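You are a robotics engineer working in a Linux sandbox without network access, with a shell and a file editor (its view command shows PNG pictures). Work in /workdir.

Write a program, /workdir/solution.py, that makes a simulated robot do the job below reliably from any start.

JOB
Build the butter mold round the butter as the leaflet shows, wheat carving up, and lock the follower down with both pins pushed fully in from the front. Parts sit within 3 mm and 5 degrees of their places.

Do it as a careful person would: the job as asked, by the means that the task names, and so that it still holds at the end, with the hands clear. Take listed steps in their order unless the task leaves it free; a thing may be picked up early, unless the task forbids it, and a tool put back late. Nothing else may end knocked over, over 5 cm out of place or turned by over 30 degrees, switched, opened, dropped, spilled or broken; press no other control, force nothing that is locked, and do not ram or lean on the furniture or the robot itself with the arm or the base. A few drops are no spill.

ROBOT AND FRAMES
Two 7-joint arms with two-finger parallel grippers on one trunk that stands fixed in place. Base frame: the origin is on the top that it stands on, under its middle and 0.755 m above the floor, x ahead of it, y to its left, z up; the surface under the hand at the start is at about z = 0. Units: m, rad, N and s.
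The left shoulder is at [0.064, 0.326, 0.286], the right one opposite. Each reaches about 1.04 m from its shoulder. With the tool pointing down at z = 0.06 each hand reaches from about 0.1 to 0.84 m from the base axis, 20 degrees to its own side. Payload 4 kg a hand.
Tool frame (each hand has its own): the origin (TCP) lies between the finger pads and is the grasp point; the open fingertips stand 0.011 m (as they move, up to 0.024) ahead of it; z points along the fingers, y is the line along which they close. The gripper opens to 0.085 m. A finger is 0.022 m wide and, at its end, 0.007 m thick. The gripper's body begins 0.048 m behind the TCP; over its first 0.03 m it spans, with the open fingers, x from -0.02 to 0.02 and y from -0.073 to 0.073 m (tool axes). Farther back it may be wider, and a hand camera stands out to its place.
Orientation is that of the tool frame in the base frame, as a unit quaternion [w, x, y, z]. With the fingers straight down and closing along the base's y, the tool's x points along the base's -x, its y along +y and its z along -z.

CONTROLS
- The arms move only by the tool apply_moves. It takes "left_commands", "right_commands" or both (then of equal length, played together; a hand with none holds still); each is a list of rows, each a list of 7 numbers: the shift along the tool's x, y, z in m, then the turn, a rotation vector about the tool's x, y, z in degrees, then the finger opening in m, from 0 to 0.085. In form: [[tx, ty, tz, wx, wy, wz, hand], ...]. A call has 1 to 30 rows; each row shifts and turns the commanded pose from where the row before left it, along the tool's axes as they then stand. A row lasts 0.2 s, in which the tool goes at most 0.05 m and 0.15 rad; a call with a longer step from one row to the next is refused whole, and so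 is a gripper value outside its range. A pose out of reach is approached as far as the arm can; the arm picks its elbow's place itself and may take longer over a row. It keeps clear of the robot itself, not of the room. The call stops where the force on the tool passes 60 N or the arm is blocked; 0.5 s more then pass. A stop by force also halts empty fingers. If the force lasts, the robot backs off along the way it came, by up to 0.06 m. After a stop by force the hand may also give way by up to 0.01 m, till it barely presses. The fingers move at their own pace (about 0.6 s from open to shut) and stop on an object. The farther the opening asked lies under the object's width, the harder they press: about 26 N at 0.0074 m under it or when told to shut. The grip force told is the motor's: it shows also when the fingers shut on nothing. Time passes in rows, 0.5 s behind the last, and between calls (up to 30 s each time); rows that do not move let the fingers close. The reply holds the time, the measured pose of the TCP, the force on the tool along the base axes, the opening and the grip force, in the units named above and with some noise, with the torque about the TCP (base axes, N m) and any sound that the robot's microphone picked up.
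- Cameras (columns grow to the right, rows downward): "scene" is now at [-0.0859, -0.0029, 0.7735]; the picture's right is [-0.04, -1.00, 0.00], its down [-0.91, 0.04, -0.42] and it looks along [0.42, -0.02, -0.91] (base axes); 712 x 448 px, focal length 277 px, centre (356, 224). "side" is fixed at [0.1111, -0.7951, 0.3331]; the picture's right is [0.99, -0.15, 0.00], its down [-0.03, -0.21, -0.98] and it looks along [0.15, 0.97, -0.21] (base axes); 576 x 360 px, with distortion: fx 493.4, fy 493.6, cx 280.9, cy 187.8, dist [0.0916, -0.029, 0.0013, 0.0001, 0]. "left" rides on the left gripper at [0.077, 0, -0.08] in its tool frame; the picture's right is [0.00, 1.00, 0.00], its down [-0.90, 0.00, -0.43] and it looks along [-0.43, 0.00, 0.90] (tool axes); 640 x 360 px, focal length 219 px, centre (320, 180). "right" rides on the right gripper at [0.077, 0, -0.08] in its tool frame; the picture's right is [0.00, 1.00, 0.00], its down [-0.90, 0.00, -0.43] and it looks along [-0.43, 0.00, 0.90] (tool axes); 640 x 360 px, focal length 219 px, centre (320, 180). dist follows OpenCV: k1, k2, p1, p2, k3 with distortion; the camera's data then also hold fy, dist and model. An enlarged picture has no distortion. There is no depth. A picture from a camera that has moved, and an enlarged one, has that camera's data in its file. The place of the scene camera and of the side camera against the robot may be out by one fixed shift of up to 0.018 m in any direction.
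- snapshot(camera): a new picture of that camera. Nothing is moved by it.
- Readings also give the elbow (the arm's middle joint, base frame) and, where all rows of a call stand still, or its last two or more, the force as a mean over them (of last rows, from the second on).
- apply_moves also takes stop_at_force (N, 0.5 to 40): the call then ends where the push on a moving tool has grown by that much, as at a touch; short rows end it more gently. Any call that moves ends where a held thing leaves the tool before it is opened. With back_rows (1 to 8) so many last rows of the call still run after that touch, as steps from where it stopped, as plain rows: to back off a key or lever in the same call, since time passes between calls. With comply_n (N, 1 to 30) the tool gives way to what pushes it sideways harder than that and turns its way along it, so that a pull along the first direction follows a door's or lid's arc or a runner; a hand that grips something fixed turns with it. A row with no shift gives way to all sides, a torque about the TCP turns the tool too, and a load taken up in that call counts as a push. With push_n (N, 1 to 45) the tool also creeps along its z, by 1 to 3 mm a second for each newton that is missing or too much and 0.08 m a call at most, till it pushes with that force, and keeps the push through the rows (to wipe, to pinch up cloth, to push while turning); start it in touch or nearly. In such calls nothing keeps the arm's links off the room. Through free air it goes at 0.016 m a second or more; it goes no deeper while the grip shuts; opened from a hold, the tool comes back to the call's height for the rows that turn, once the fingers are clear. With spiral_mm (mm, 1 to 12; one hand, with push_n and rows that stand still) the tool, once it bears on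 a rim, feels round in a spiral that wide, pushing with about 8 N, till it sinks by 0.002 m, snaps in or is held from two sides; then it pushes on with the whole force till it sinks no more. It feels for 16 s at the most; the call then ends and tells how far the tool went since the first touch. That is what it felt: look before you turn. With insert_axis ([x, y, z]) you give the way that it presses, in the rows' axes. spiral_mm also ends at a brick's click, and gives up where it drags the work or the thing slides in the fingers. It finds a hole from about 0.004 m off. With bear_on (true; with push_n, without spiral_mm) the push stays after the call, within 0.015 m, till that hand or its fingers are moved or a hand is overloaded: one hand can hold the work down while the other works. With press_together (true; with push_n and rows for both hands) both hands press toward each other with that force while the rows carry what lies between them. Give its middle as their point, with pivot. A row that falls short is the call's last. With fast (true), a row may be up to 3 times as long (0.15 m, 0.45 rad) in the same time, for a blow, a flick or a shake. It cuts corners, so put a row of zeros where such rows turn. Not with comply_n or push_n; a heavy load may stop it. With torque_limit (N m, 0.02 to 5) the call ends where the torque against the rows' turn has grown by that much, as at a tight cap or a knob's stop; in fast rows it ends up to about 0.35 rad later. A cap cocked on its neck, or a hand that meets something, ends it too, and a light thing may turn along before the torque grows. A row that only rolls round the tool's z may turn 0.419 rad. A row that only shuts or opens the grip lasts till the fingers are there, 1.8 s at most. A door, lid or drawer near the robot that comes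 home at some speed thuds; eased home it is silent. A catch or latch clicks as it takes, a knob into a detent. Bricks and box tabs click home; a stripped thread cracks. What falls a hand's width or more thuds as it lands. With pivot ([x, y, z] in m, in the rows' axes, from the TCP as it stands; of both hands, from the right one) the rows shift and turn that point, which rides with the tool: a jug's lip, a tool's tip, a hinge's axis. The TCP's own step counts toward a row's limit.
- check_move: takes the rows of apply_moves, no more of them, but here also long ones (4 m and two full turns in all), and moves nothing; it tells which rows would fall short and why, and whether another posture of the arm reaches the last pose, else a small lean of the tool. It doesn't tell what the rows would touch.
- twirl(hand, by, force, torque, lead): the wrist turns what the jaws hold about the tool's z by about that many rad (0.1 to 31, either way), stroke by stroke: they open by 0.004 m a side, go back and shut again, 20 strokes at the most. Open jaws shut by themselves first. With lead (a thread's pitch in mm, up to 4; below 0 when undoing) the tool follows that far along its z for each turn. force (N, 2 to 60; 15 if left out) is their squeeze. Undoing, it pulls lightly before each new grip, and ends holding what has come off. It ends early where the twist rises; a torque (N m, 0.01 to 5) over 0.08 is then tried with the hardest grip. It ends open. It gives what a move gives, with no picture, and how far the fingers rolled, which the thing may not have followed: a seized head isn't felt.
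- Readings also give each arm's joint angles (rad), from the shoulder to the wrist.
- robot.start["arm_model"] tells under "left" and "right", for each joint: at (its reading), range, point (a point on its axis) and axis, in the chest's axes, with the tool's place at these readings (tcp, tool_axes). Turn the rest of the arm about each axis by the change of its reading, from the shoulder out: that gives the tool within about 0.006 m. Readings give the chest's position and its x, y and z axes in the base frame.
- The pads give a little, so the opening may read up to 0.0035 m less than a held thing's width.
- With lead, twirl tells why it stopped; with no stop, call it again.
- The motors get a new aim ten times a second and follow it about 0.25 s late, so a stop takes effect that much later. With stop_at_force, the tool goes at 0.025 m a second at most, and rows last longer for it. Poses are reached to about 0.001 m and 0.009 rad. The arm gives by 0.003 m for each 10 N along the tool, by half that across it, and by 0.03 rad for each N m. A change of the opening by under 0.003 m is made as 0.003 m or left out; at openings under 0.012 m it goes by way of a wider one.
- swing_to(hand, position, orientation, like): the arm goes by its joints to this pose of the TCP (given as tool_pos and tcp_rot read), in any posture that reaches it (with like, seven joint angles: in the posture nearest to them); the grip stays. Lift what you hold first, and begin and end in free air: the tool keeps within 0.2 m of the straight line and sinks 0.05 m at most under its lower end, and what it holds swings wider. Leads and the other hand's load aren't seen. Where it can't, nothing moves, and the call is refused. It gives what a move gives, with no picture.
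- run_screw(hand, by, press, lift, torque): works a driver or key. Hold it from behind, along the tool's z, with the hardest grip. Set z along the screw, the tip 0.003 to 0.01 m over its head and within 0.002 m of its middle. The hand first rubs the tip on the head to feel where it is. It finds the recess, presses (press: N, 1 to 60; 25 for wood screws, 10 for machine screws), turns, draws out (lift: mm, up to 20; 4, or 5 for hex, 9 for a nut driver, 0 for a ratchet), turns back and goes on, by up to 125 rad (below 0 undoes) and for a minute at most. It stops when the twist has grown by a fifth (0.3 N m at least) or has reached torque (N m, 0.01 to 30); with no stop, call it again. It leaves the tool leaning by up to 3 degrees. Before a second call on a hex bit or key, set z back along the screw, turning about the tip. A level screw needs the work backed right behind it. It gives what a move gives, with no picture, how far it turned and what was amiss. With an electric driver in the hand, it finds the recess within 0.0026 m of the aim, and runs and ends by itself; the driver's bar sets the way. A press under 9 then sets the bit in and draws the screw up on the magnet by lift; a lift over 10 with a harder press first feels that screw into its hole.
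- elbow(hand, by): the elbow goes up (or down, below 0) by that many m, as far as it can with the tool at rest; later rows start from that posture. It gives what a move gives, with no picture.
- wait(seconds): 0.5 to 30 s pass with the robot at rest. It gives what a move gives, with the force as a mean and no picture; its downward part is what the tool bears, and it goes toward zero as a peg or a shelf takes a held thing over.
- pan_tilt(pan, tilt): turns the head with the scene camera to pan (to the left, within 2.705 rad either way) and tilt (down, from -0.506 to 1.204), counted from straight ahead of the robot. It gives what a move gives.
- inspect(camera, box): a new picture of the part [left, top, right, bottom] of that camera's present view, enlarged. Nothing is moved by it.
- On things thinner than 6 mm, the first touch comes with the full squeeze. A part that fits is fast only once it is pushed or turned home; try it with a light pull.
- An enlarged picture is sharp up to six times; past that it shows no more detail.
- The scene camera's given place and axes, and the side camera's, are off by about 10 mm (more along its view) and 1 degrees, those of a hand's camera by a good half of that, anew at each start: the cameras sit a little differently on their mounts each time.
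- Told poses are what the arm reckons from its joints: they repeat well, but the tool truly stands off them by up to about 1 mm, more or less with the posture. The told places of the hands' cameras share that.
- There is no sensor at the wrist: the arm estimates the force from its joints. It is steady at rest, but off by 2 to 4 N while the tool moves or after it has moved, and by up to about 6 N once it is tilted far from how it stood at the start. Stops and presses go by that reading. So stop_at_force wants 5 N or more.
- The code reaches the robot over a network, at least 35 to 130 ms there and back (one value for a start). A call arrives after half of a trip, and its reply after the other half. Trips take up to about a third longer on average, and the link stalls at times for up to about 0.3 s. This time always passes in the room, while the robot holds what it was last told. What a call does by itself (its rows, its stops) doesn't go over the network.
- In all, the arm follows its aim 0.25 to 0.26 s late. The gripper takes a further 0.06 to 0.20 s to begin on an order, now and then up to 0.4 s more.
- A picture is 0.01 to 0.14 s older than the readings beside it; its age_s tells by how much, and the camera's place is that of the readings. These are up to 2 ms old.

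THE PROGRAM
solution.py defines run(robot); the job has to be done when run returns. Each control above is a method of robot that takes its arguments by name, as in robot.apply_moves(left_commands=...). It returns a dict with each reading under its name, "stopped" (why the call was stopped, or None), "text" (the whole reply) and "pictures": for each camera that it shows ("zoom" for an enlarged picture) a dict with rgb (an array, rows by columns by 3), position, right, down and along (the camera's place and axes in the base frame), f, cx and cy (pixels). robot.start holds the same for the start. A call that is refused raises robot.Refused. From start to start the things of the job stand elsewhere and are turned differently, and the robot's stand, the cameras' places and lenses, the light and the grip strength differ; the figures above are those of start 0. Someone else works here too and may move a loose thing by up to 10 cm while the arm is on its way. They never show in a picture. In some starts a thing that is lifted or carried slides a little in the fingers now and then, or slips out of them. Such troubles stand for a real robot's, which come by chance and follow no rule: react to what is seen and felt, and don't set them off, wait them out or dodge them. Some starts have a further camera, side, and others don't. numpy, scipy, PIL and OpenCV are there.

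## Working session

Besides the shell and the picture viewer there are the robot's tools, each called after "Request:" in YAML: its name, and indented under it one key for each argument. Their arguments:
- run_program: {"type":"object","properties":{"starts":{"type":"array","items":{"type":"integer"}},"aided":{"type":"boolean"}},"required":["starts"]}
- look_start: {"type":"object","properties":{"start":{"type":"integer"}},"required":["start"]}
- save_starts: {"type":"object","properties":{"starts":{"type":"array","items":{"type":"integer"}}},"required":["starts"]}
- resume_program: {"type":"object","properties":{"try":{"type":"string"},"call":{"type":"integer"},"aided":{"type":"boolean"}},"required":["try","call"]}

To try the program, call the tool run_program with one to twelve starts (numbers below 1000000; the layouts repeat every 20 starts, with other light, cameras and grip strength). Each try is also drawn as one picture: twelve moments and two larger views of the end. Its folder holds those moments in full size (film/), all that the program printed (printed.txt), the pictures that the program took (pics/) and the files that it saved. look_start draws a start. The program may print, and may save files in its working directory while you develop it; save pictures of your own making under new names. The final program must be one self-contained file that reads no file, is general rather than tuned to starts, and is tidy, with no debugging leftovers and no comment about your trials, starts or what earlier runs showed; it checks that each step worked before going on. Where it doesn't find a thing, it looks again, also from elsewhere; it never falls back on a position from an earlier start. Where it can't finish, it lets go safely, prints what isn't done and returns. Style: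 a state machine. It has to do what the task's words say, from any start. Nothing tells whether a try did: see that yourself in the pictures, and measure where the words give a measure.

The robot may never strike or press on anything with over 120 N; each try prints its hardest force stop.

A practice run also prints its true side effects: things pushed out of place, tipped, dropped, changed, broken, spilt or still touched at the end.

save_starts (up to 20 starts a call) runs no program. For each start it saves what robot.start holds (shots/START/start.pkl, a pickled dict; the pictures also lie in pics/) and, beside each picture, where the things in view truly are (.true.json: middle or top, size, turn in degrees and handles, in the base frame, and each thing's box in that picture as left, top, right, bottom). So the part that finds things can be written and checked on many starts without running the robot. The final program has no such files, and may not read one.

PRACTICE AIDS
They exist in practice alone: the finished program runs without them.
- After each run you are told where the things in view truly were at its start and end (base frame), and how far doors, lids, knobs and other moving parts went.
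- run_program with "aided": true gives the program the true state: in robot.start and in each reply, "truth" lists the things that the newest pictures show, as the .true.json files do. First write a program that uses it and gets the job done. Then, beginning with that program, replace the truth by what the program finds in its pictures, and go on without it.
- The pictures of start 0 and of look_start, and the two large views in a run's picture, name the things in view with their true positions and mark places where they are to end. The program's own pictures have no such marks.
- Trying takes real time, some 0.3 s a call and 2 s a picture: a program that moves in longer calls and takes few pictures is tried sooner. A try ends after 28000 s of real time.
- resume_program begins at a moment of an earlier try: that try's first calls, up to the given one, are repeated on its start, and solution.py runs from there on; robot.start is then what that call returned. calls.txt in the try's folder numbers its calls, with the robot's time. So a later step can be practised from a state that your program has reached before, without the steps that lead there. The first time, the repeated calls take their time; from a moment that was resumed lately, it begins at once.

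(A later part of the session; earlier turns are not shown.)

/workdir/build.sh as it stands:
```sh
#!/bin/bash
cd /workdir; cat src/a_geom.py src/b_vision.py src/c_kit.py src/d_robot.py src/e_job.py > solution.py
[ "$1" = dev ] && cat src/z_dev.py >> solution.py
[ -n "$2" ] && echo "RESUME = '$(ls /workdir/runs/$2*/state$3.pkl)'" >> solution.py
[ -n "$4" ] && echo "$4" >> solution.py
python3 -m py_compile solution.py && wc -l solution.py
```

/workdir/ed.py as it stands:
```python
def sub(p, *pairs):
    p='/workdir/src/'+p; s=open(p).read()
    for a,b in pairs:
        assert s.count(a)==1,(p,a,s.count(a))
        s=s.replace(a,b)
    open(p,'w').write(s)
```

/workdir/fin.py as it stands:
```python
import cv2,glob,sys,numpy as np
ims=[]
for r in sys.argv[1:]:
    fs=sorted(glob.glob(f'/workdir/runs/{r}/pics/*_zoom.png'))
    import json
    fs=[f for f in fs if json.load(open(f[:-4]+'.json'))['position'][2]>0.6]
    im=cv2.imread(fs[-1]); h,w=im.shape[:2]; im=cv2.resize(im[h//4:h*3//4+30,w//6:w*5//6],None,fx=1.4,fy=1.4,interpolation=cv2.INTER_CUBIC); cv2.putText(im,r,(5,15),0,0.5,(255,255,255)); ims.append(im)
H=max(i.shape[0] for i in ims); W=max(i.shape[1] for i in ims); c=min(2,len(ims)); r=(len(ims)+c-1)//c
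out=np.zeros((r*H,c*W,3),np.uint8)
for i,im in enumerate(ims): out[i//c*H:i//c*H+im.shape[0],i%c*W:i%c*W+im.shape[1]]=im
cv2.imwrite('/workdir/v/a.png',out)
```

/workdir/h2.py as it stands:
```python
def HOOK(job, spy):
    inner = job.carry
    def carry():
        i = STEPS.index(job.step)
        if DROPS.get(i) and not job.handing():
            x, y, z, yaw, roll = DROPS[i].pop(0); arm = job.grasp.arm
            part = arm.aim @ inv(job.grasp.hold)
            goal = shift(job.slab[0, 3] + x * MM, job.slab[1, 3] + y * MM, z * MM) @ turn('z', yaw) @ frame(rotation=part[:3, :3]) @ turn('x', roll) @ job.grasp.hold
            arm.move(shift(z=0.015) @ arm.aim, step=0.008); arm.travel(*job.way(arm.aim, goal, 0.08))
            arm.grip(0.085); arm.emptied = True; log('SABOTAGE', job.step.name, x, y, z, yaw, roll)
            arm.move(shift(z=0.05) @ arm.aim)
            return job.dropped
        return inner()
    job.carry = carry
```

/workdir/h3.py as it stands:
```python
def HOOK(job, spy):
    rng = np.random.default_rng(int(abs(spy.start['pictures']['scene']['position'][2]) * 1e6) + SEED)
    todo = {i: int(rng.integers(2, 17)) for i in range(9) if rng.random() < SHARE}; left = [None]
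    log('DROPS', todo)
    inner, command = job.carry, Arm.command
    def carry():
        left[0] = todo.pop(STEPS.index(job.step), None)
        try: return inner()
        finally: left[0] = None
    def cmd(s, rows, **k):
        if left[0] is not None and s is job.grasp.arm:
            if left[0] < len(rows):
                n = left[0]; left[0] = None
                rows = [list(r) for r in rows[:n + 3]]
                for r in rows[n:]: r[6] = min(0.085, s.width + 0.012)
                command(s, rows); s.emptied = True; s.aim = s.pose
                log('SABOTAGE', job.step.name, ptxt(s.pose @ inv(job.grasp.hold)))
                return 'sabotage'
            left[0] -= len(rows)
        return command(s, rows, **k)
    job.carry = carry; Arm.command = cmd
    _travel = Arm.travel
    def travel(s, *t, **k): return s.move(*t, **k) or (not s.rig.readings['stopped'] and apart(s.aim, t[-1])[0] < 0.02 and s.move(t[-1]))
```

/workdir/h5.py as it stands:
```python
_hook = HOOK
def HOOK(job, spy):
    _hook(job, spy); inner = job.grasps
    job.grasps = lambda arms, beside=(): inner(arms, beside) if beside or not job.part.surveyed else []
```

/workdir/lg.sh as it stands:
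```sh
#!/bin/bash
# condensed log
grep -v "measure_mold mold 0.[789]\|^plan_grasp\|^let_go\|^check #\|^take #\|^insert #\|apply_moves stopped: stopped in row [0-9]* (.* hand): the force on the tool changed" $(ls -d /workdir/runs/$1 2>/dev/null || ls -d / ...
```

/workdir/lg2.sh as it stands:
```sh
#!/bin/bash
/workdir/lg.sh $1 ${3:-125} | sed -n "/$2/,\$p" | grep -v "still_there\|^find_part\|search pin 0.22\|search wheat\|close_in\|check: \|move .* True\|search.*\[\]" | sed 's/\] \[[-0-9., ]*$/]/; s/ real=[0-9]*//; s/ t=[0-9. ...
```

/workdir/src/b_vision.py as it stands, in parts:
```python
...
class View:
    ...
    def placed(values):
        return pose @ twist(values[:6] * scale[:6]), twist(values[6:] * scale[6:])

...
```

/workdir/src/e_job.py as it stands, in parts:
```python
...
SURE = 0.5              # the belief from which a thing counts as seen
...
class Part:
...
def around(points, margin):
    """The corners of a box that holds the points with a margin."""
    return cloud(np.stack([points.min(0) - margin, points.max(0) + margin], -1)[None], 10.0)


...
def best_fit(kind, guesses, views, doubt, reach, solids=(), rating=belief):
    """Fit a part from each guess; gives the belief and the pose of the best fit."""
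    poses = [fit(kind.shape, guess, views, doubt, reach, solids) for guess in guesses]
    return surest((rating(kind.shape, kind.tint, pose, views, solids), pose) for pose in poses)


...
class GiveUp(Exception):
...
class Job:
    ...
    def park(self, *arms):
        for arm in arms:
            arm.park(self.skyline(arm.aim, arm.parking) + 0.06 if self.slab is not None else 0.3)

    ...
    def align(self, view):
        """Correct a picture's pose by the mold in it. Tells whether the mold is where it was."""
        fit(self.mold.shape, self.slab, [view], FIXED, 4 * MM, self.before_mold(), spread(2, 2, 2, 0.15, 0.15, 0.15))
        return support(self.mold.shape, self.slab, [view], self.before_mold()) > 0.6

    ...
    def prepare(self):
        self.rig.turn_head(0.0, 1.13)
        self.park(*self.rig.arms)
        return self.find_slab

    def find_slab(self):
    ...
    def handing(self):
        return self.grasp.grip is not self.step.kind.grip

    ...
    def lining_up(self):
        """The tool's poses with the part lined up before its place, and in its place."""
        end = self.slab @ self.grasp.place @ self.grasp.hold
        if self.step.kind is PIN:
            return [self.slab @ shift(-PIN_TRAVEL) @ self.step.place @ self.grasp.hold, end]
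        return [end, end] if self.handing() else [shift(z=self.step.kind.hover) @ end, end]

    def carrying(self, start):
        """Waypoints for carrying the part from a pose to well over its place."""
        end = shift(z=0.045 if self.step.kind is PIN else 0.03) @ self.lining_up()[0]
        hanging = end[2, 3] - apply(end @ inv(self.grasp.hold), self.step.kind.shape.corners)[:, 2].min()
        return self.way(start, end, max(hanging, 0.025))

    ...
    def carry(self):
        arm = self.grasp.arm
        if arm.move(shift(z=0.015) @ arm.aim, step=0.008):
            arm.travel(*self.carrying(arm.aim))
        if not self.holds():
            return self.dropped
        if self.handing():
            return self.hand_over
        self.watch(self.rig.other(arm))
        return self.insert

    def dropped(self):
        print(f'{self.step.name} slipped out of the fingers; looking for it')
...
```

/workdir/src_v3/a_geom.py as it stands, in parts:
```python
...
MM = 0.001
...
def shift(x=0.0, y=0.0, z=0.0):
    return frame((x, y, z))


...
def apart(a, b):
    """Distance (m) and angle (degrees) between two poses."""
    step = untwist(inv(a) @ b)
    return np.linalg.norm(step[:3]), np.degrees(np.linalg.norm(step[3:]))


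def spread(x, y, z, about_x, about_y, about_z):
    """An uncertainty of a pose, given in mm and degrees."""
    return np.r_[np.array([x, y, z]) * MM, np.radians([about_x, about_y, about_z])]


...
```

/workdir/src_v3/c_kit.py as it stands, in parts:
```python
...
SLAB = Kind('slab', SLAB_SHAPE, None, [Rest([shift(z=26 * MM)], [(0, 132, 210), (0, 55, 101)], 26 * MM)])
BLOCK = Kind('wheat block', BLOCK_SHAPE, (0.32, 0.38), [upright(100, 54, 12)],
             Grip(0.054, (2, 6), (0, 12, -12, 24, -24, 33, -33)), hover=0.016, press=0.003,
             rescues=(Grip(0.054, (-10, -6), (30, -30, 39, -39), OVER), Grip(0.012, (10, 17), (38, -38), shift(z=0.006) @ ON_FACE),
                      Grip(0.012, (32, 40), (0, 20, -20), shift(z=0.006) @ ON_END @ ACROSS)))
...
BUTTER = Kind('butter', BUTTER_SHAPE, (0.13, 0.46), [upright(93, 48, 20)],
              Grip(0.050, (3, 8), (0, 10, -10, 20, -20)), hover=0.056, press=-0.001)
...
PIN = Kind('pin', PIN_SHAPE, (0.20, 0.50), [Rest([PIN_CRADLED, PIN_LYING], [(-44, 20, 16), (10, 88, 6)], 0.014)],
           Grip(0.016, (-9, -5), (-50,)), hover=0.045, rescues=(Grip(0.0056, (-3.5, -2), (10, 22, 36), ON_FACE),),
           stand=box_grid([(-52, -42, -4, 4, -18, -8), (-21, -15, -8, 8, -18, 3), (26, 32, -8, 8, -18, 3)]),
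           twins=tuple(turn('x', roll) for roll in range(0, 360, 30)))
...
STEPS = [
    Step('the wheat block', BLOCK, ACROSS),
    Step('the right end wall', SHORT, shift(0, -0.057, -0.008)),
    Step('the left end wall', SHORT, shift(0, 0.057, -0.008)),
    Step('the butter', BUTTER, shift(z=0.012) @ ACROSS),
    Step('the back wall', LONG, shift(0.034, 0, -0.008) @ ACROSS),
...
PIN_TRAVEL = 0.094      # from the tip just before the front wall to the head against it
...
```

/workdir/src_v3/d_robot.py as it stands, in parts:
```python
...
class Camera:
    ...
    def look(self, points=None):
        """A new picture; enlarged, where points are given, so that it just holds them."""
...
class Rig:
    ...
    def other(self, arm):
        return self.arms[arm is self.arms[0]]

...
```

View /workdir/v/a.png

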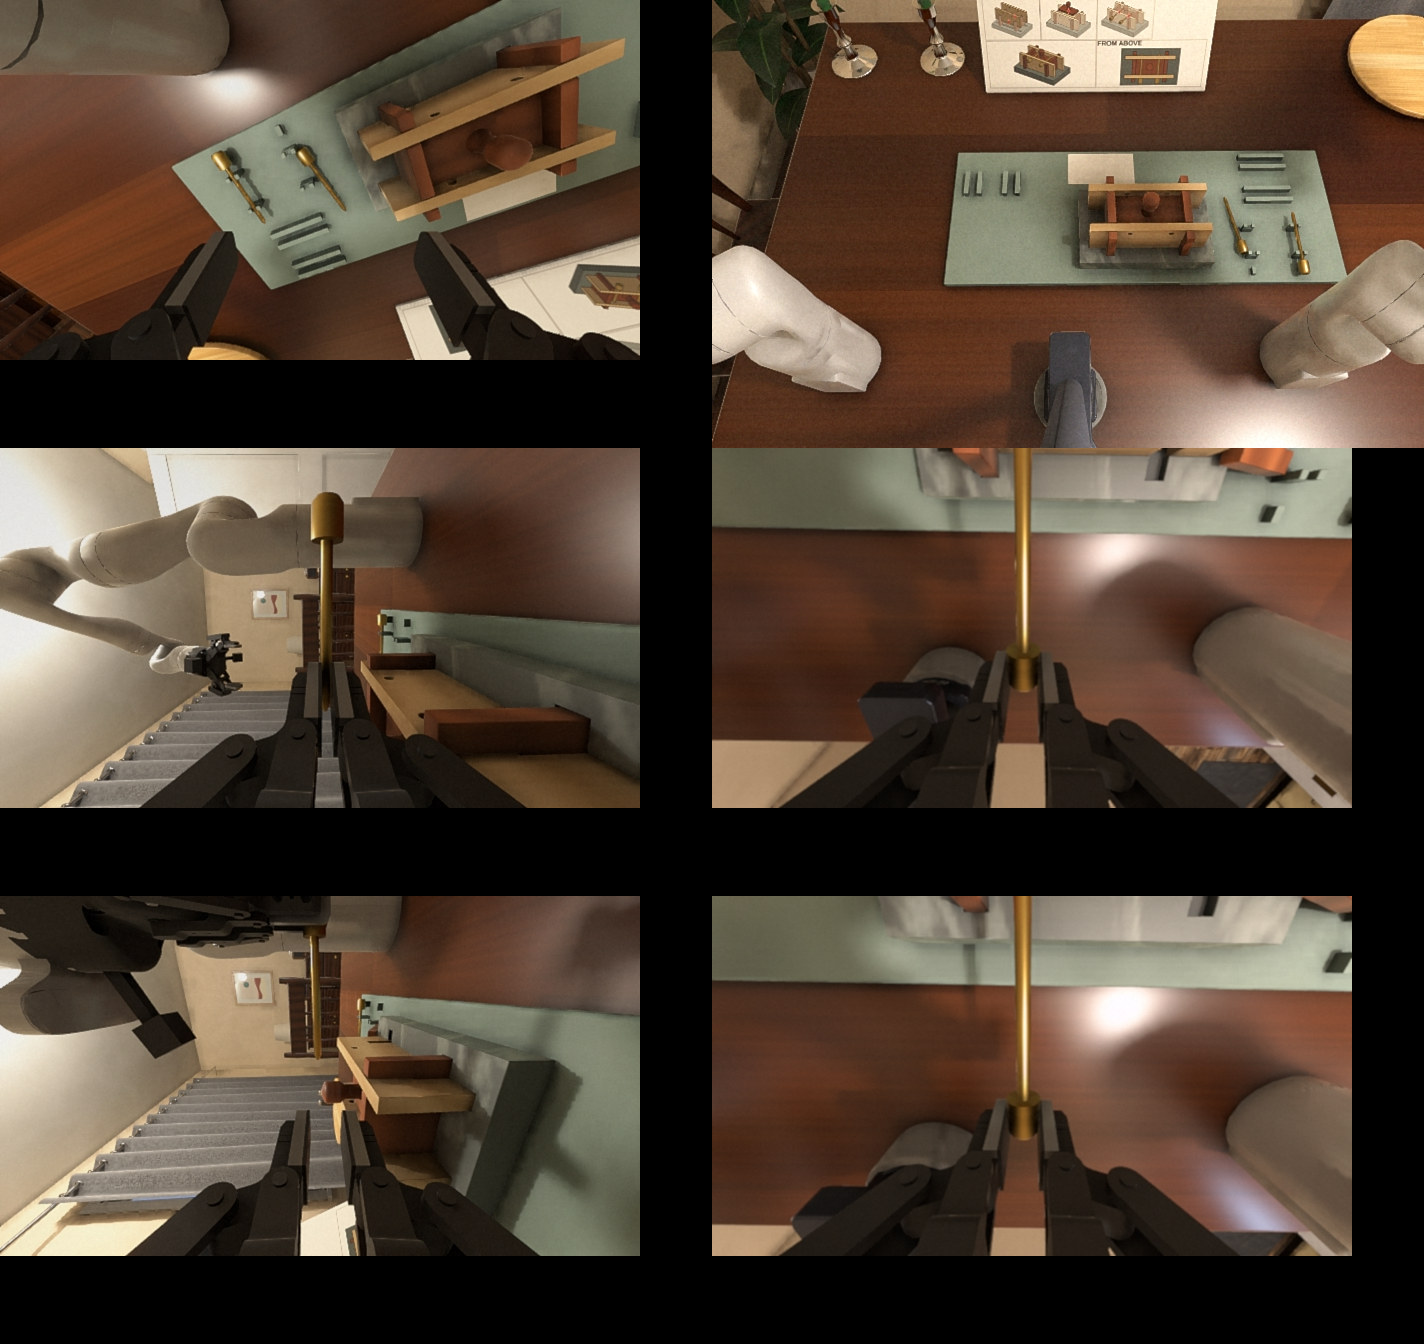

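```bash
cd /workdir && cat > e1_tmp.py <<'EOF'
from ed import sub
sub('e_job.py',
('''        if self.step.kind is PIN:
            return [self.slab @ shift(-PIN_TRAVEL) @ self.step.place @ self.grasp.hold, end]
        return [end, end] if self.handing() else [shift(z=self.step.kind.hover) @ end, end]
''','''        if self.handing():
            return [end, end]
        if self.step.kind is PIN:
            return [self.slab @ shift(-PIN_TRAVEL) @ self.step.place @ self.grasp.hold, end]
        return [shift(z=self.step.kind.hover) @ end, end]
'''),
('''        end = shift(z=0.045 if self.step.kind is PIN else 0.03) @ self.lining_up()[0]
''','''        end = shift(z=0.045 if self.step.kind is PIN else 0.03) @ self.lining_up()[0]
'''),
('''        self.park(*self.rig.arms)
        print('The mold is built and both pins are in.')
''','''        """With the hands clear, see that the walls, the follower and the pins have stayed in their places."""
        self.park(*self.rig.arms)
        view = self.rig.scene.look(around(Part(SLAB, self.slab).corners, 0.05))
        self.align(view)
        built = {step: Part(step.kind, self.slab @ pose) for step, pose in self.placed.items()}
        for step, part in built.items():
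            others = [Part(SLAB, self.slab).solid, *(other.solid for other in built.values() if other is not part)]
            if step.kind not in (BLOCK, BUTTER):
                sure, pose = best_fit(step.kind, [part.pose], [view], spread(2, 2, 2, 1, 1, 1), 3 * MM, others)
                if sure < 0.5 * SURE or apart(pose, part.pose)[0] > 4 * MM:
                    del self.placed[step]
        if len(self.placed) < len(STEPS):
            raise GiveUp('not every part has stayed in its place')
        print('The mold is built and both pins are in.')
'''))
EOF
python3 e1_tmp.py && rm e1_tmp.py; ./build.sh dev 025_start33 248 "Job.TRIES = 4
DROPS={7:[(10,-150,40,10,0)]}
$(cat h2.py)
$(cat h5.py)
_hook2 = HOOK
def HOOK(job, spy):
    _hook2(job, spy); job.stands += [(shift(x,-0.335,0.012)@ACROSS, LONG.stand) for x in (0.33,0.395)]+[(shift(0.355,y,0.012), SHORT.stand) for y in (0.165,0.1)]"
```

```text
1816 solution.py
```

Request:
resume_program:
  try: "025_start33"
  call: 248
  aided: true

```text
start 33: the program ran to its end; ended at 738 s after 136 calls; force stops 0; side effects: none; picture: runs/042_start33/film.png
truly, at the start (base frame, m): carved wheat block middle [0.205, 0.154, 0.018], turned 159.0 degrees; short end wall middle [0.355, 0.165, 0.046], turned 0.0 degrees; long side wall middle [0.33, -0.335, 0.046], turned -90.0 degrees; locking pin middle [0.236, -0.29, 0.03], turned -90.0 degrees; short end wall middle [0.355, 0.1, 0.046], turned 0.0 degrees; long side wall middle [0.395, -0.335, 0.046], turned -90.0 degrees; locking pin middle [0.236, -0.365, 0.03], turned -90.0 degrees; worked butter middle [0.387, -0.119, 0.023], turned 75.0 degrees; follower middle [0.3, 0.035, 0.039], turned 0.0 degrees; dinner candle middle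 [0.655, 0.255, 0.238], turned 105.0 degrees; leaflet middle [0.665, -0.05, 0.133], turned -90.0 degrees; serving turntable middle [0.615, -0.673, 0.022], turned to -0.0 degrees (shut 0.0, open 360.0); salt shaker middle [0.584, -0.779, 0.06], turned -93.0 degrees; pepper shaker middle [0.636, -0.781, 0.06], turned -93.0 degrees; soapstone slab middle [0.265, -0.12, 0.028], turned -90.0 degrees; butter making board middle [0.3, -0.12, 0.017], turned -90.0 degrees
truly, at the end (base frame, m): short end wall middle [0.266, -0.177, 0.064], turned 0.0 degrees; long side wall middle [0.231, -0.12, 0.064], turned -90.0 degrees; locking pin middle [0.259, -0.089, 0.086], turned 90.0 degrees; short end wall middle [0.266, -0.063, 0.064], turned 0.0 degrees; long side wall middle [0.299, -0.12, 0.064], turned -90.0 degrees; locking pin middle [0.259, -0.151, 0.086], turned -90.0 degrees; follower middle [0.266, -0.12, 0.099], turned 90.0 degrees; dinner candle middle [0.651, 0.431, 0.238], turned 104.0 degrees; dinner candle middle [0.655, 0.255, 0.238], turned 105.0 degrees
truly, parts that move: serving turntable turns from 0 (shut) to 360 (open) degrees: -0 at the start, -0 to -0 on the way, -0 at the end
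the left pin slipped out of the fingers; looking for it
The mold is built and both pins are in.
{'find_part': 3, 'approach': 3, 'carry': 3, 'dropped': 1, 'put_back': 0, 'push_pin': 2, 'hand_over': 1, 'survey': 1} 232
```

```bash
cd /workdir && grep -c "check: " runs/042_start33/log.txt;  ./lg.sh 042_start33 130 | sed -n '/SABOTAGE/,$p' | grep -v "stops so far\|check: \|search\|still_there\|measure_hold\|^the\|\] approach" | head -50
```

```text
4
SABOTAGE the left pin 10 -150 40 10 0
 move left False off [-0.2 2.8 -8.1] 0.5 [-0.4, 0.6, -0.1] [1.494, 0.969, 0.429, 1.03, -0.353, 1.211, -1.283]
dropped #265 t=518.7 real=35 (0.0851, 0.1)
survey #266 t=519.7 real=35 
 move left False off [-3.4 0. 1.3] 0.3 [1.9, -0.3, 0.5] [0.042, 0.387, 1.276, 1.703, -0.492, 1.885, -0.204]
 free_fit took 10
 [4] survey pin 0.79 [0.78, 0.84, 0.59, 0.69] [273.4 -274. 19.] [10.4 3.2 -0.] err [-0.6 -1. 1.] ( -79.0 tilt 93)
find_part #281 t=546.1 real=64 the left pin 
 swing left [1.314, -0.538, 1.721, 1.7, 0.023, 1.613, -1.148] -> [-0.595, 0.223, 0.335, 1.681, -0.367, 1.735, -0.529]
approach #285 t=566.7 real=76 ('left', 10, 0) 
 move left True off [0.9 0.6 0.3] 0.2 [-0.2, 0.6, 0.3] 
 [7] take pin 0.74 [274. -273.8 17.7] [10.5 3.1 0.] err [-0. -0.8 -0.3] ( -79.0 tilt 93)
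carry #293 t=582.0 real=87 (0.006, 37.7)
hand_over #295 t=586.2 real=91 (0.006, 37.7)
 [8] close_in pin 0.69 [0.6, 0.78] [330.9 -179.4 235.9] [-0.2 0.2 38.9] err [-0.1 -0.4 0.9] ( -90.0 tilt 90)
 [9] close_in pin 0.71 [0.61, 0.78, 0.74] [330.8 -179.5 235.9] [-0.3 0.1 39.3] err [-0.2 -0.5 0.9] ( -90.0 tilt 90)
 move right True off [-0.1 0.1 0.1] 0.3 [-2.2, 0.4, -1.6] 
 move left False off [1.8 0.7 -0.9] 0.3 [0.9, -1.4, 0.4] [-0.777, 0.23, 0.103, 1.667, -0.339, 1.719, -0.585]
carry #308 t=609.0 real=113 (0.0156, 39.8)
 move right True off [-0.7 -0.5 0.] 0.2 [-0.5, 0.8, -1.4] 
 [17] check pin 0.55 [0.65, 0.43] [247. -89.5 85.9] [-0.2 -0.7 -0.] err [-1. -1.5 -0.1] ( 100.0 tilt 89)
push_pin #325 t=631.2 real=137 
 move right True off [-1.7 0.1 -0.3] 0.4 [-2.7, 0.9, 1.4] 
 [19] check pin 0.53 [0.55, 0.51] [259. -89.7 85.3] [0.3 -0.5 -0.1] err [0. -1.7 -0.7] ( 90.0 tilt 90)
find_part #335 t=647.9 real=151 the right pin 
 move right False off [-1.6 9.7 -3.7] 4.6 [-1.0, 0.0, -1.4] [-3.061, -0.654, -1.541, 1.665, -0.564, 2.051, 0.168]
 swing right [-3.061, -0.654, -1.541, 1.665, -0.564, 2.051, 0.168] -> [-0.62, 0.223, 0.316, 1.686, -0.363, 1.731, -0.524]
approach #346 t=667.5 real=167 ('right', -50, 20, 180, 0) 
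 move right True off [-0.8 -0.1 -0.] 0.2 [0.2, 2.9, -0.5] 
 [22] take pin 0.87 [237.2 -366. 32.5] [0. -0.8 -0.] err [1.2 -1. 2.5] ( -90.0 tilt 90)
carry #353 t=680.1 real=178 (0.0161, 40.1)
 [23] measure_mold mold 0.00 [264.4 -121.7 37.4] [-0. 0.3 -0.1] err [-0.6 -1.7 -0.6] ( -90.0 tilt 0)
 [26] measure_mold mold 0.00 [264.7 -121.7 37.4] [0.1 0.3 -0.1] err [-0.4 -1.7 -0.6] ( -90.0 tilt 0)
 move right True off [0. -0.5 -0.7] 0.1 [-1.5, 2.5, 1.0] 
 [29] check pin 0.74 [0.69, 0.73] [240.8 -152.8 86.4] [-0.6 -1.4 -0.1] err [-0.2 -1.8 0.4] ( -91.0 tilt 88)
push_pin #370 t=708.6 real=210 
 move right False off [-1.9 -0.6 0.4] 0.4 [-2.0, 1.3, 0.0] 
 [31] check pin 0.67 [0.61, 0.72] [259.3 -152.7 86.3] [0.1 0.1 -0.1] err [0.3 -1.7 0.3] ( -90.0 tilt 90)
finish #380 t=726.2 real=225 
 [32] finish end wall 0.89 [264.6 -179.1 29.5] [179.8 -0.5 0.1] err [-1.1 -2.1 -0.5] ( 0.0 tilt 0)
 [33] finish end wall 0.85 [264.8 -64.8 29.3] [-0.1 0.3 0.] err [-1. -1.8 -0.7] ( 0.0 tilt 0)
 [34] finish side wall 0.92 [298.5 -121.2 29.9] [-89.9 0.1 -0.2] err [-0.4 -1.3 -0.1] ( -90.0 tilt 0)
 [35] finish side wall 0.93 [231.3 -122.1 28.8] [-90. -0.1 0.1] err [0.2 -2. -1.2] ( -90.0 tilt 0)
 [36] finish follower 0.79 [264.9 -121.4 71.8] [90.2 -0.3 -0.2] err [-1.2 -1.5 -0.2] ( 90.0 tilt 0)
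 [37] finish pin 0.75 [258.3 -90.4 85.3] [0.4 -0.2 -0.1] err [-0.7 -1.4 -0.7] ( 90.0 tilt 90)
 [38] finish pin 0.65 [259.1 -152.7 86.1] [0.1 0.2 -0.1] err [0.1 -1.7 0.1] ( -90.0 tilt 90)
scene [9.1 16.1 10.7 0.2 -0.2 0.3] [6.8 19.3]
left [-3.9 -1. 10.7 -0.3 0.4 -0.3] [6.1 19.7]
right [3. 2.9 10.3 -0.7 0.4 -1.] [7.1 13.7]
```

```bash
cd /workdir && ./build.sh dev "" "" "SEED = 2; SHARE = 0.45
$(cat h3.py)"
```

```text
1816 solution.py
```

Request:
run_program:
  starts: [7,11,15,16,17,19]
  aided: true

```text
start 7: the program ran to its end; ended at 911 s after 517 calls; force stops 0; side effects: none; picture: runs/043_start7/film.png
truly, at the start (base frame, m): carved wheat block middle [0.225, 0.18, 0.018], turned -90.0 degrees; short end wall middle [0.355, 0.215, 0.046], turned 0.0 degrees; long side wall middle [0.33, -0.285, 0.046], turned -90.0 degrees; locking pin middle [0.236, -0.24, 0.03], turned -90.0 degrees; short end wall middle [0.355, 0.15, 0.046], turned 0.0 degrees; long side wall middle [0.395, -0.285, 0.046], turned -90.0 degrees; locking pin middle [0.236, -0.315, 0.03], turned -90.0 degrees; worked butter middle [0.388, -0.005, 0.023], turned -90.0 degrees; follower middle [0.3, 0.085, 0.039], turned 0.0 degrees; dinner candle middle [0.648, 0.319, 0.238], turned 73.0 degrees; leaflet middle [0.665, 0.0, 0.133], turned -90.0 degrees; butter making board middle [0.3, -0.07, 0.017], turned -90.0 degrees; candlestick middle [0.648, 0.318, 0.07], turned -111.0 degrees; soapstone slab middle [0.265, -0.07, 0.028], turned -90.0 degrees; dinner candle middle [0.661, 0.495, 0.238], turned 91.0 degrees; serving turntable middle [0.621, -0.582, 0.022], turned to -0.0 degrees (shut 0.0, open 360.0)
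truly, at the end (base frame, m): carved wheat block middle [0.265, -0.07, 0.044], turned -90.0 degrees; short end wall middle [0.266, -0.013, 0.064], turned 0.0 degrees; long side wall middle [0.299, -0.071, 0.064], turned -90.0 degrees; locking pin middle [0.259, -0.04, 0.086], turned -90.0 degrees; short end wall middle [0.266, -0.127, 0.064], turned 0.0 degrees; long side wall middle [0.231, -0.071, 0.064], turned -90.0 degrees; locking pin middle [0.259, -0.102, 0.086], turned -90.0 degrees; worked butter middle [0.265, -0.069, 0.061], turned -90.0 degrees; follower middle [0.265, -0.07, 0.099], turned -90.0 degrees; dinner candle middle [0.661, 0.495, 0.238], turned 91.0 degrees; dinner candle middle [0.648, 0.319, 0.238], turned 73.0 degrees
truly, parts that move: serving turntable turns from 0 (shut) to 360 (open) degrees: -0 at the start, -0 to -0 on the way, -0 at the end
the butter slipped out of the fingers; looking for it
the front wall slipped out of the fingers; looking for it
the follower slipped out of the fingers; looking for it
the right pin slipped out of the fingers; looking for it
The mold is built and both pins are in.
{'find_part': 13, 'approach': 13, 'carry': 13, 'dropped': 4, 'put_back': 0, 'push_pin': 2, 'hand_over': 0, 'survey': 4} 828

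start 11: the program ran to its end; ended at 653 s after 330 calls; force stops 0; side effects: none; picture: runs/043_start11/film.png
truly, at the start (base frame, m): carved wheat block middle [0.153, 0.194, 0.018], turned -70.0 degrees; short end wall middle [0.305, 0.215, 0.046], turned 0.0 degrees; long side wall middle [0.28, -0.285, 0.046], turned -90.0 degrees; locking pin middle [0.186, -0.24, 0.03], turned -90.0 degrees; short end wall middle [0.305, 0.15, 0.046], turned 0.0 degrees; long side wall middle [0.345, -0.285, 0.046], turned -90.0 degrees; locking pin middle [0.186, -0.315, 0.03], turned -90.0 degrees; worked butter middle [0.338, -0.005, 0.023], turned -90.0 degrees; follower middle [0.25, 0.085, 0.039], turned 0.0 degrees; leaflet middle [0.615, 0.0, 0.133], turned -90.0 degrees; dinner candle middle [0.616, 0.328, 0.238], turned 73.0 degrees; candlestick middle [0.616, 0.327, 0.07], turned -111.0 degrees; serving turntable middle [0.589, -0.537, 0.022], turned to -0.0 degrees (shut 0.0, open 360.0); dinner candle middle [0.58, 0.472, 0.238], turned 100.0 degrees; butter making board middle [0.25, -0.07, 0.017], turned -90.0 degrees; soapstone slab middle [0.215, -0.07, 0.028], turned -90.0 degrees
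truly, at the end (base frame, m): carved wheat block middle [0.215, -0.071, 0.044], turned -90.0 degrees; short end wall middle [0.214, -0.013, 0.064], turned 0.0 degrees; long side wall middle [0.28, -0.285, 0.046], turned -90.0 degrees; locking pin middle [0.186, -0.24, 0.03], turned -90.0 degrees; short end wall middle [0.215, -0.127, 0.064], turned 0.0 degrees; long side wall middle [0.345, -0.285, 0.046], turned -90.0 degrees; locking pin middle [0.186, -0.315, 0.03], turned -90.0 degrees; worked butter middle [0.486, -0.093, 0.011], turned -81.0 degrees; follower middle [0.25, 0.085, 0.039], turned 0.0 degrees; dinner candle middle [0.58, 0.472, 0.238], turned 100.0 degrees; dinner candle middle [0.616, 0.328, 0.238], turned 73.0 degrees; candlestick middle [0.58, 0.471, 0.07], turned -84.0 degrees; salt shaker middle [0.554, -0.641, 0.06], turned -95.0 degrees; serving turntable middle [0.589, -0.537, 0.022], turned to -0.0 degrees (shut 0.0, open 360.0); pepper shaker middle [0.605, -0.646, 0.06], turned -95.0 degrees
truly, parts that move: serving turntable turns from 0 (shut) to 360 (open) degrees: -0 at the start, -0 to -0 on the way, -0 at the end
the wheat block slipped out of the fingers; looking for it
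the left end wall slipped out of the fingers; looking for it
the butter slipped out of the fingers; looking for it
Stopped: the butter could not be found or put in. Not done: the butter, the back wall, the front wall, the follower, the left pin, the right pin
{'find_part': 16, 'approach': 6, 'carry': 7, 'dropped': 3, 'put_back': 0, 'push_pin': 0, 'hand_over': 1, 'survey': 8} 596

start 15: the program ran to its end; ended at 540 s after 280 calls; force stops 0; side effects: none; picture: runs/043_start15/film.png
truly, at the start (base frame, m): carved wheat block middle [0.169, 0.215, 0.017], turned -129.0 degrees; short end wall middle [0.355, 0.315, 0.046], turned 0.0 degrees; long side wall middle [0.33, -0.185, 0.046], turned -90.0 degrees; locking pin middle [0.236, -0.14, 0.03], turned -90.0 degrees; short end wall middle [0.355, 0.25, 0.046], turned 0.0 degrees; long side wall middle [0.395, -0.185, 0.046], turned -90.0 degrees; locking pin middle [0.236, -0.215, 0.03], turned -90.0 degrees; worked butter middle [0.388, 0.095, 0.023], turned -90.0 degrees; follower middle [0.3, 0.185, 0.039], turned 0.0 degrees; dinner candle middle [0.655, 0.387, 0.238], turned 110.0 degrees; butter making board middle [0.3, 0.03, 0.017], turned -90.0 degrees; soapstone slab middle [0.265, 0.03, 0.028], turned -90.0 degrees; leaflet middle [0.665, 0.1, 0.133], turned -90.0 degrees; candlestick middle [0.656, 0.386, 0.07], turned -74.0 degrees
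truly, at the end (base frame, m): carved wheat block middle [0.265, 0.03, 0.044], turned -90.0 degrees; short end wall middle [0.264, 0.087, 0.064], turned 0.0 degrees; long side wall middle [0.33, -0.185, 0.046], turned -90.0 degrees; locking pin middle [0.236, -0.14, 0.03], turned -90.0 degrees; short end wall middle [0.265, -0.027, 0.064], turned 0.0 degrees; long side wall middle [0.395, -0.185, 0.046], turned -90.0 degrees; locking pin middle [0.236, -0.215, 0.03], turned -90.0 degrees; worked butter middle [0.366, 0.081, 0.023], turned -93.0 degrees; follower middle [0.3, 0.185, 0.039], turned 0.0 degrees; dinner candle middle [0.655, 0.387, 0.238], turned 110.0 degrees; salt shaker middle [0.561, -0.527, 0.06], turned -125.0 degrees; pepper shaker middle [0.603, -0.556, 0.06], turned -125.0 degrees; dinner candle middle [0.694, 0.58, 0.238], turned 86.0 degrees
truly, parts that move: serving turntable turns from 0 (shut) to 360 (open) degrees: -0 at the start, -0 to -0 on the way, -0 at the end
the right end wall slipped out of the fingers; looking for it
the butter slipped out of the fingers; looking for it
Stopped: the butter could not be found or put in. Not done: the butter, the back wall, the front wall, the follower, the left pin, the right pin
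{'find_part': 15, 'approach': 5, 'carry': 5, 'dropped': 2, 'put_back': 0, 'push_pin': 0, 'hand_over': 0, 'survey': 6} 532

start 16: the program ran to its end; ended at 580 s after 303 calls; force stops 0; side effects: none; picture: runs/043_start16/film.png
truly, at the start (base frame, m): carved wheat block middle [0.206, 0.233, 0.018], turned -113.0 degrees; short end wall middle [0.355, 0.215, 0.046], turned 0.0 degrees; long side wall middle [0.33, -0.285, 0.046], turned -90.0 degrees; locking pin middle [0.236, -0.24, 0.03], turned -90.0 degrees; short end wall middle [0.355, 0.15, 0.046], turned 0.0 degrees; long side wall middle [0.395, -0.285, 0.046], turned -90.0 degrees; locking pin middle [0.236, -0.315, 0.03], turned -90.0 degrees; worked butter middle [0.402, 0.041, 0.023], turned -85.0 degrees; follower middle [0.3, 0.085, 0.039], turned 0.0 degrees; soapstone slab middle [0.265, -0.07, 0.028], turned -90.0 degrees; butter making board middle [0.3, -0.07, 0.017], turned -90.0 degrees; dinner candle middle [0.652, 0.357, 0.238], turned 84.0 degrees; leaflet middle [0.665, 0.0, 0.133], turned -90.0 degrees
truly, at the end (base frame, m): carved wheat block middle [0.265, -0.07, 0.044], turned -90.0 degrees; short end wall middle [0.265, -0.013, 0.064], turned 180.0 degrees; long side wall middle [0.33, -0.285, 0.046], turned -90.0 degrees; locking pin middle [0.236, -0.24, 0.03], turned -90.0 degrees; short end wall middle [0.265, -0.127, 0.064], turned 0.0 degrees; long side wall middle [0.395, -0.285, 0.046], turned -90.0 degrees; locking pin middle [0.236, -0.315, 0.03], turned -90.0 degrees; worked butter middle [0.371, -0.028, 0.023], turned -86.0 degrees; follower middle [0.3, 0.085, 0.039], turned 0.0 degrees; dinner candle middle [0.652, 0.357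, 0.238], turned 84.0 degrees; dinner candle middle [0.697, 0.474, 0.238], turned 100.0 degrees
the left end wall slipped out of the fingers; looking for it
the butter slipped out of the fingers; looking for it
Stopped: the butter could not be found or put in. Not done: the butter, the back wall, the front wall, the follower, the left pin, the right pin
{'find_part': 11, 'approach': 9, 'carry': 6, 'dropped': 2, 'put_back': 0, 'push_pin': 0, 'hand_over': 1, 'survey': 4} 545

start 17: the program ran to its end; ended at 1505 s after 827 calls; force stops 1, the hardest at 60 N; side effects: none; picture: runs/043_start17/film.png
truly, at the start (base frame, m): carved wheat block middle [0.207, 0.237, 0.018], turned 59.0 degrees; short end wall middle [0.355, 0.215, 0.046], turned 0.0 degrees; long side wall middle [0.33, -0.285, 0.046], turned -90.0 degrees; locking pin middle [0.236, -0.24, 0.03], turned -90.0 degrees; short end wall middle [0.355, 0.15, 0.046], turned 0.0 degrees; long side wall middle [0.395, -0.285, 0.046], turned -90.0 degrees; locking pin middle [0.236, -0.315, 0.03], turned -90.0 degrees; worked butter middle [0.38, -0.043, 0.023], turned 82.0 degrees; follower middle [0.3, 0.085, 0.039], turned 0.0 degrees; dinner candle middle [0.674, 0.329, 0.238], turned 101.0 degrees; leaflet middle [0.665, 0.0, 0.133], turned -90.0 degrees; soapstone slab middle [0.265, -0.07, 0.028], turned -90.0 degrees; butter making board middle [0.3, -0.07, 0.017], turned -90.0 degrees; candlestick middle [0.674, 0.327, 0.07], turned -84.0 degrees; dinner candle middle [0.68, 0.473, 0.238], turned 95.0 degrees
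truly, at the end (base frame, m): carved wheat block middle [0.268, -0.069, 0.044], turned 89.0 degrees; short end wall middle [0.269, -0.013, 0.064], turned 0.0 degrees; long side wall middle [0.321, -0.078, 0.108], turned -94.0 degrees; locking pin middle [0.237, -0.24, 0.03], turned -90.0 degrees; short end wall middle [0.274, -0.13, 0.073], turned -1.0 degrees; long side wall middle [0.433, -0.274, 0.02], turned -91.0 degrees; locking pin middle [0.237, -0.315, 0.03], turned -90.0 degrees; worked butter middle [0.268, -0.071, 0.061], turned 89.0 degrees; follower middle [0.301, 0.085, 0.039], turned 0.0 degrees; dinner candle middle [0.68, 0.473, 0.238], turned 95.0 degrees; dinner candle middle [0.674, 0.329, 0.238], turned 101.0 degrees
truly, parts that move: serving turntable turns from 0 (shut) to 360 (open) degrees: -0 at the start, -0 to -0 on the way, -0 at the end
the wheat block slipped out of the fingers; looking for it
the butter slipped out of the fingers; looking for it
the back wall slipped out of the fingers; looking for it
Stopped: the back wall could not be found or put in. Not done: the back wall, the front wall, the follower, the left pin, the right pin
{'find_part': 17, 'approach': 16, 'carry': 15, 'dropped': 3, 'put_back': 7, 'push_pin': 0, 'hand_over': 1, 'survey': 12} 1558

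start 19: the program ran to its end; ended at 1571 s after 459 calls; force stops 0; side effects: none; picture: runs/043_start19/film.png
truly, at the start (base frame, m): carved wheat block middle [0.18, 0.289, 0.018], turned 28.0 degrees; short end wall middle [0.305, 0.265, 0.046], turned 0.0 degrees; long side wall middle [0.28, -0.235, 0.046], turned -90.0 degrees; locking pin middle [0.186, -0.19, 0.03], turned -90.0 degrees; short end wall middle [0.305, 0.2, 0.046], turned 0.0 degrees; long side wall middle [0.345, -0.235, 0.046], turned -90.0 degrees; locking pin middle [0.186, -0.265, 0.03], turned -90.0 degrees; worked butter middle [0.338, 0.045, 0.023], turned -90.0 degrees; follower middle [0.25, 0.135, 0.039], turned 0.0 degrees; leaflet middle [0.615, 0.05, 0.133], turned -90.0 degrees; butter making board middle [0.25, -0.02, 0.017], turned -90.0 degrees; dinner candle middle [0.635, 0.397, 0.238], turned 77.0 degrees; soapstone slab middle [0.215, -0.02, 0.028], turned -90.0 degrees; serving turntable middle [0.557, -0.465, 0.022], turned to -0.0 degrees (shut 0.0, open 360.0); dinner candle middle [0.641, 0.53, 0.238], turned 102.0 degrees; candlestick middle [0.635, 0.396, 0.07], turned -108.0 degrees
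truly, at the end (base frame, m): carved wheat block middle [0.215, -0.02, 0.044], turned 90.0 degrees; short end wall middle [0.215, 0.037, 0.064], turned 0.0 degrees; long side wall middle [0.249, -0.02, 0.064], turned -90.0 degrees; locking pin middle [0.186, -0.19, 0.03], turned -90.0 degrees; short end wall middle [0.215, -0.077, 0.064], turned 0.0 degrees; long side wall middle [0.165, -0.02, 0.101], turned -92.0 degrees; locking pin middle [0.186, -0.265, 0.03], turned -90.0 degrees; worked butter middle [0.215, -0.02, 0.061], turned -89.0 degrees; follower middle [0.25, 0.135, 0.039], turned 0.0 degrees; dinner candle middle [0.635, 0.397, 0.238], turned 77.0 degrees; dinner candle middle [0.641, 0.53, 0.238], turned 102.0 degrees; salt shaker middle [0.521, -0.569, 0.06], turned -96.0 degrees; pepper shaker middle [0.572, -0.574, 0.06], turned -96.0 degrees; serving turntable middle [0.557, -0.465, 0.022], turned to -0.0 degrees (shut 0.0, open 360.0)
truly, parts that move: serving turntable turns from 0 (shut) to 360 (open) degrees: -0 at the start, -0 to -0 on the way, -0 at the end
the front wall slipped out of the fingers; looking for it
Stopped: the front wall could not be found or put in. Not done: the front wall, the follower, the left pin, the right pin
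{'find_part': 15, 'approach': 8, 'carry': 6, 'dropped': 1, 'put_back': 0, 'push_pin': 0, 'hand_over': 0, 'survey': 7} 1828
```

```bash
cd /workdir && python3 fin.py 043_start11 043_start15 043_start16 043_start17 043_start19; for s in 16; do ./lg2.sh 043_start$s "SABOTAGE the butter" 140 | grep -v "stops so far\|search\|free_fit" | head -50; done
```

```text
SABOTAGE the butter [264.2 -71.3 136.5] [90.2 -0.2 -0.3]
 move left False off [-0. -0.3 0.2] 0.4 [1.5, -0.5, -0.3] [1.148, 0.489, 0.068, 1.723, -0.031, 0.932, 0.499]
dropped #209 (0.0487, 0.1)
 [44] check butter 0.06 [0.12, 0.01] [264.5 -74. 51.1] [90. 0.4 -0.1] err [-106.5 -45.9 39.1] ( -86.0 tilt 180)
 [46] check butter 0.08 [0.1, 0.02] [264.9 -71.3 48.7] [86.9 -0.3 0.1] err [-106.1 -43.3 36.7] ( -86.0 tilt 180)
 [48] check butter 0.08 [0.11, 0.02] [265.5 -69.8 49.1] [88.8 1.7 0.5] err [-105.4 -41.5 37.1] ( -86.0 tilt 180)
survey #222 
 [49] survey butter 0.87 [0.87, 0.91, 0.97, 0.77] [369.3 -29.4 12.3] [94.3 1.3 0.5] err [-1.6 -1.2 0.3] ( -86.0 tilt 180)
 swing left [1.323, -0.761, 1.443, 1.696, 0.195, 1.642, -1.457] -> [-0.592, 0.225, 0.339, 1.677, -0.363, 1.738, -0.534]
approach #243 ('left', -20, -20, 0, 0) 
 [50] approach butter 0.99 [369.9 -29.3 11.] [94.3 0. 0.] err [-1.1 -1.3 -1.] ( -86.0 tilt 180)
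 [51] approach butter 0.95 [0.96, 0.96] [369.5 -29.7 12.] [94.4 0. 0.] err [-1.5 -1.7 -0.] ( -86.0 tilt 180)
survey #249 
 [52] survey butter 0.94 [0.95, 0.96, 0.97, 0.95] [370.3 -28.5 11.9] [94.4 -0.1 1.] err [-0.5 -0.5 -0.1] ( -86.0 tilt 180)
approach #265 ('right', 0, 0, 0, 1) 
 [53] approach butter 0.92 [370.6 -28.8 11.2] [94.4 0. 0.] err [-0.4 -0.8 -0.8] ( -86.0 tilt 180)
 [54] approach butter 0.90 [0.9, 0.99] [370.5 -29.3 11.1] [94.2 0. 0.] err [-0.5 -1.3 -0.9] ( -86.0 tilt 180)
approach #274 ('left', -20, -20, 0, 0) 
 [55] approach butter 0.99 [370. -29.2 11.1] [94.3 0. 0.] err [-1. -1.2 -0.9] ( -86.0 tilt 180)
 [56] approach butter 0.92 [0.93, 0.94] [369.5 -29.8 12.3] [94.4 0. 0.] err [-1.5 -1.8 0.3] ( -86.0 tilt 180)
survey #280 
 [57] survey butter 0.94 [0.94, 0.95, 0.95, 0.98] [370.3 -28.7 12.1] [94.5 0.1 1.9] err [-0.4 -0.6 0.1] ( -86.0 tilt 180)
approach #296 ('left', -20, -20, 0, 0) 
 [58] approach butter 0.98 [369.9 -29.1 11.2] [94.3 0. 0.] err [-1.1 -1.1 -0.8] ( -86.0 tilt 180)
 [59] approach butter 0.95 [0.95, 0.97] [369.5 -29.5 12.1] [94.3 0. 0.] err [-1.5 -1.5 0.1] ( -86.0 tilt 180)
scene [10.2 8.9 -3.5 0.5 0.3 1.5] [2.9 14.7]
left [-3.7 5.5 -2.4 -0.2 -0.3 -0.4] [5. 15.4]
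right [0.2 4.7 -0.1 -0.3 0.4 -0.1] [-2.9 9.4]
the wheat block [-0.3 0.4 0.1 0.1 0. 0.3]
the right end wall [0.1 -0.5 0.1 -0.3 -0.2 -0.1]
the left end wall [-0.7 0.1 -0.1 -0.3 0.3 0.1]
```

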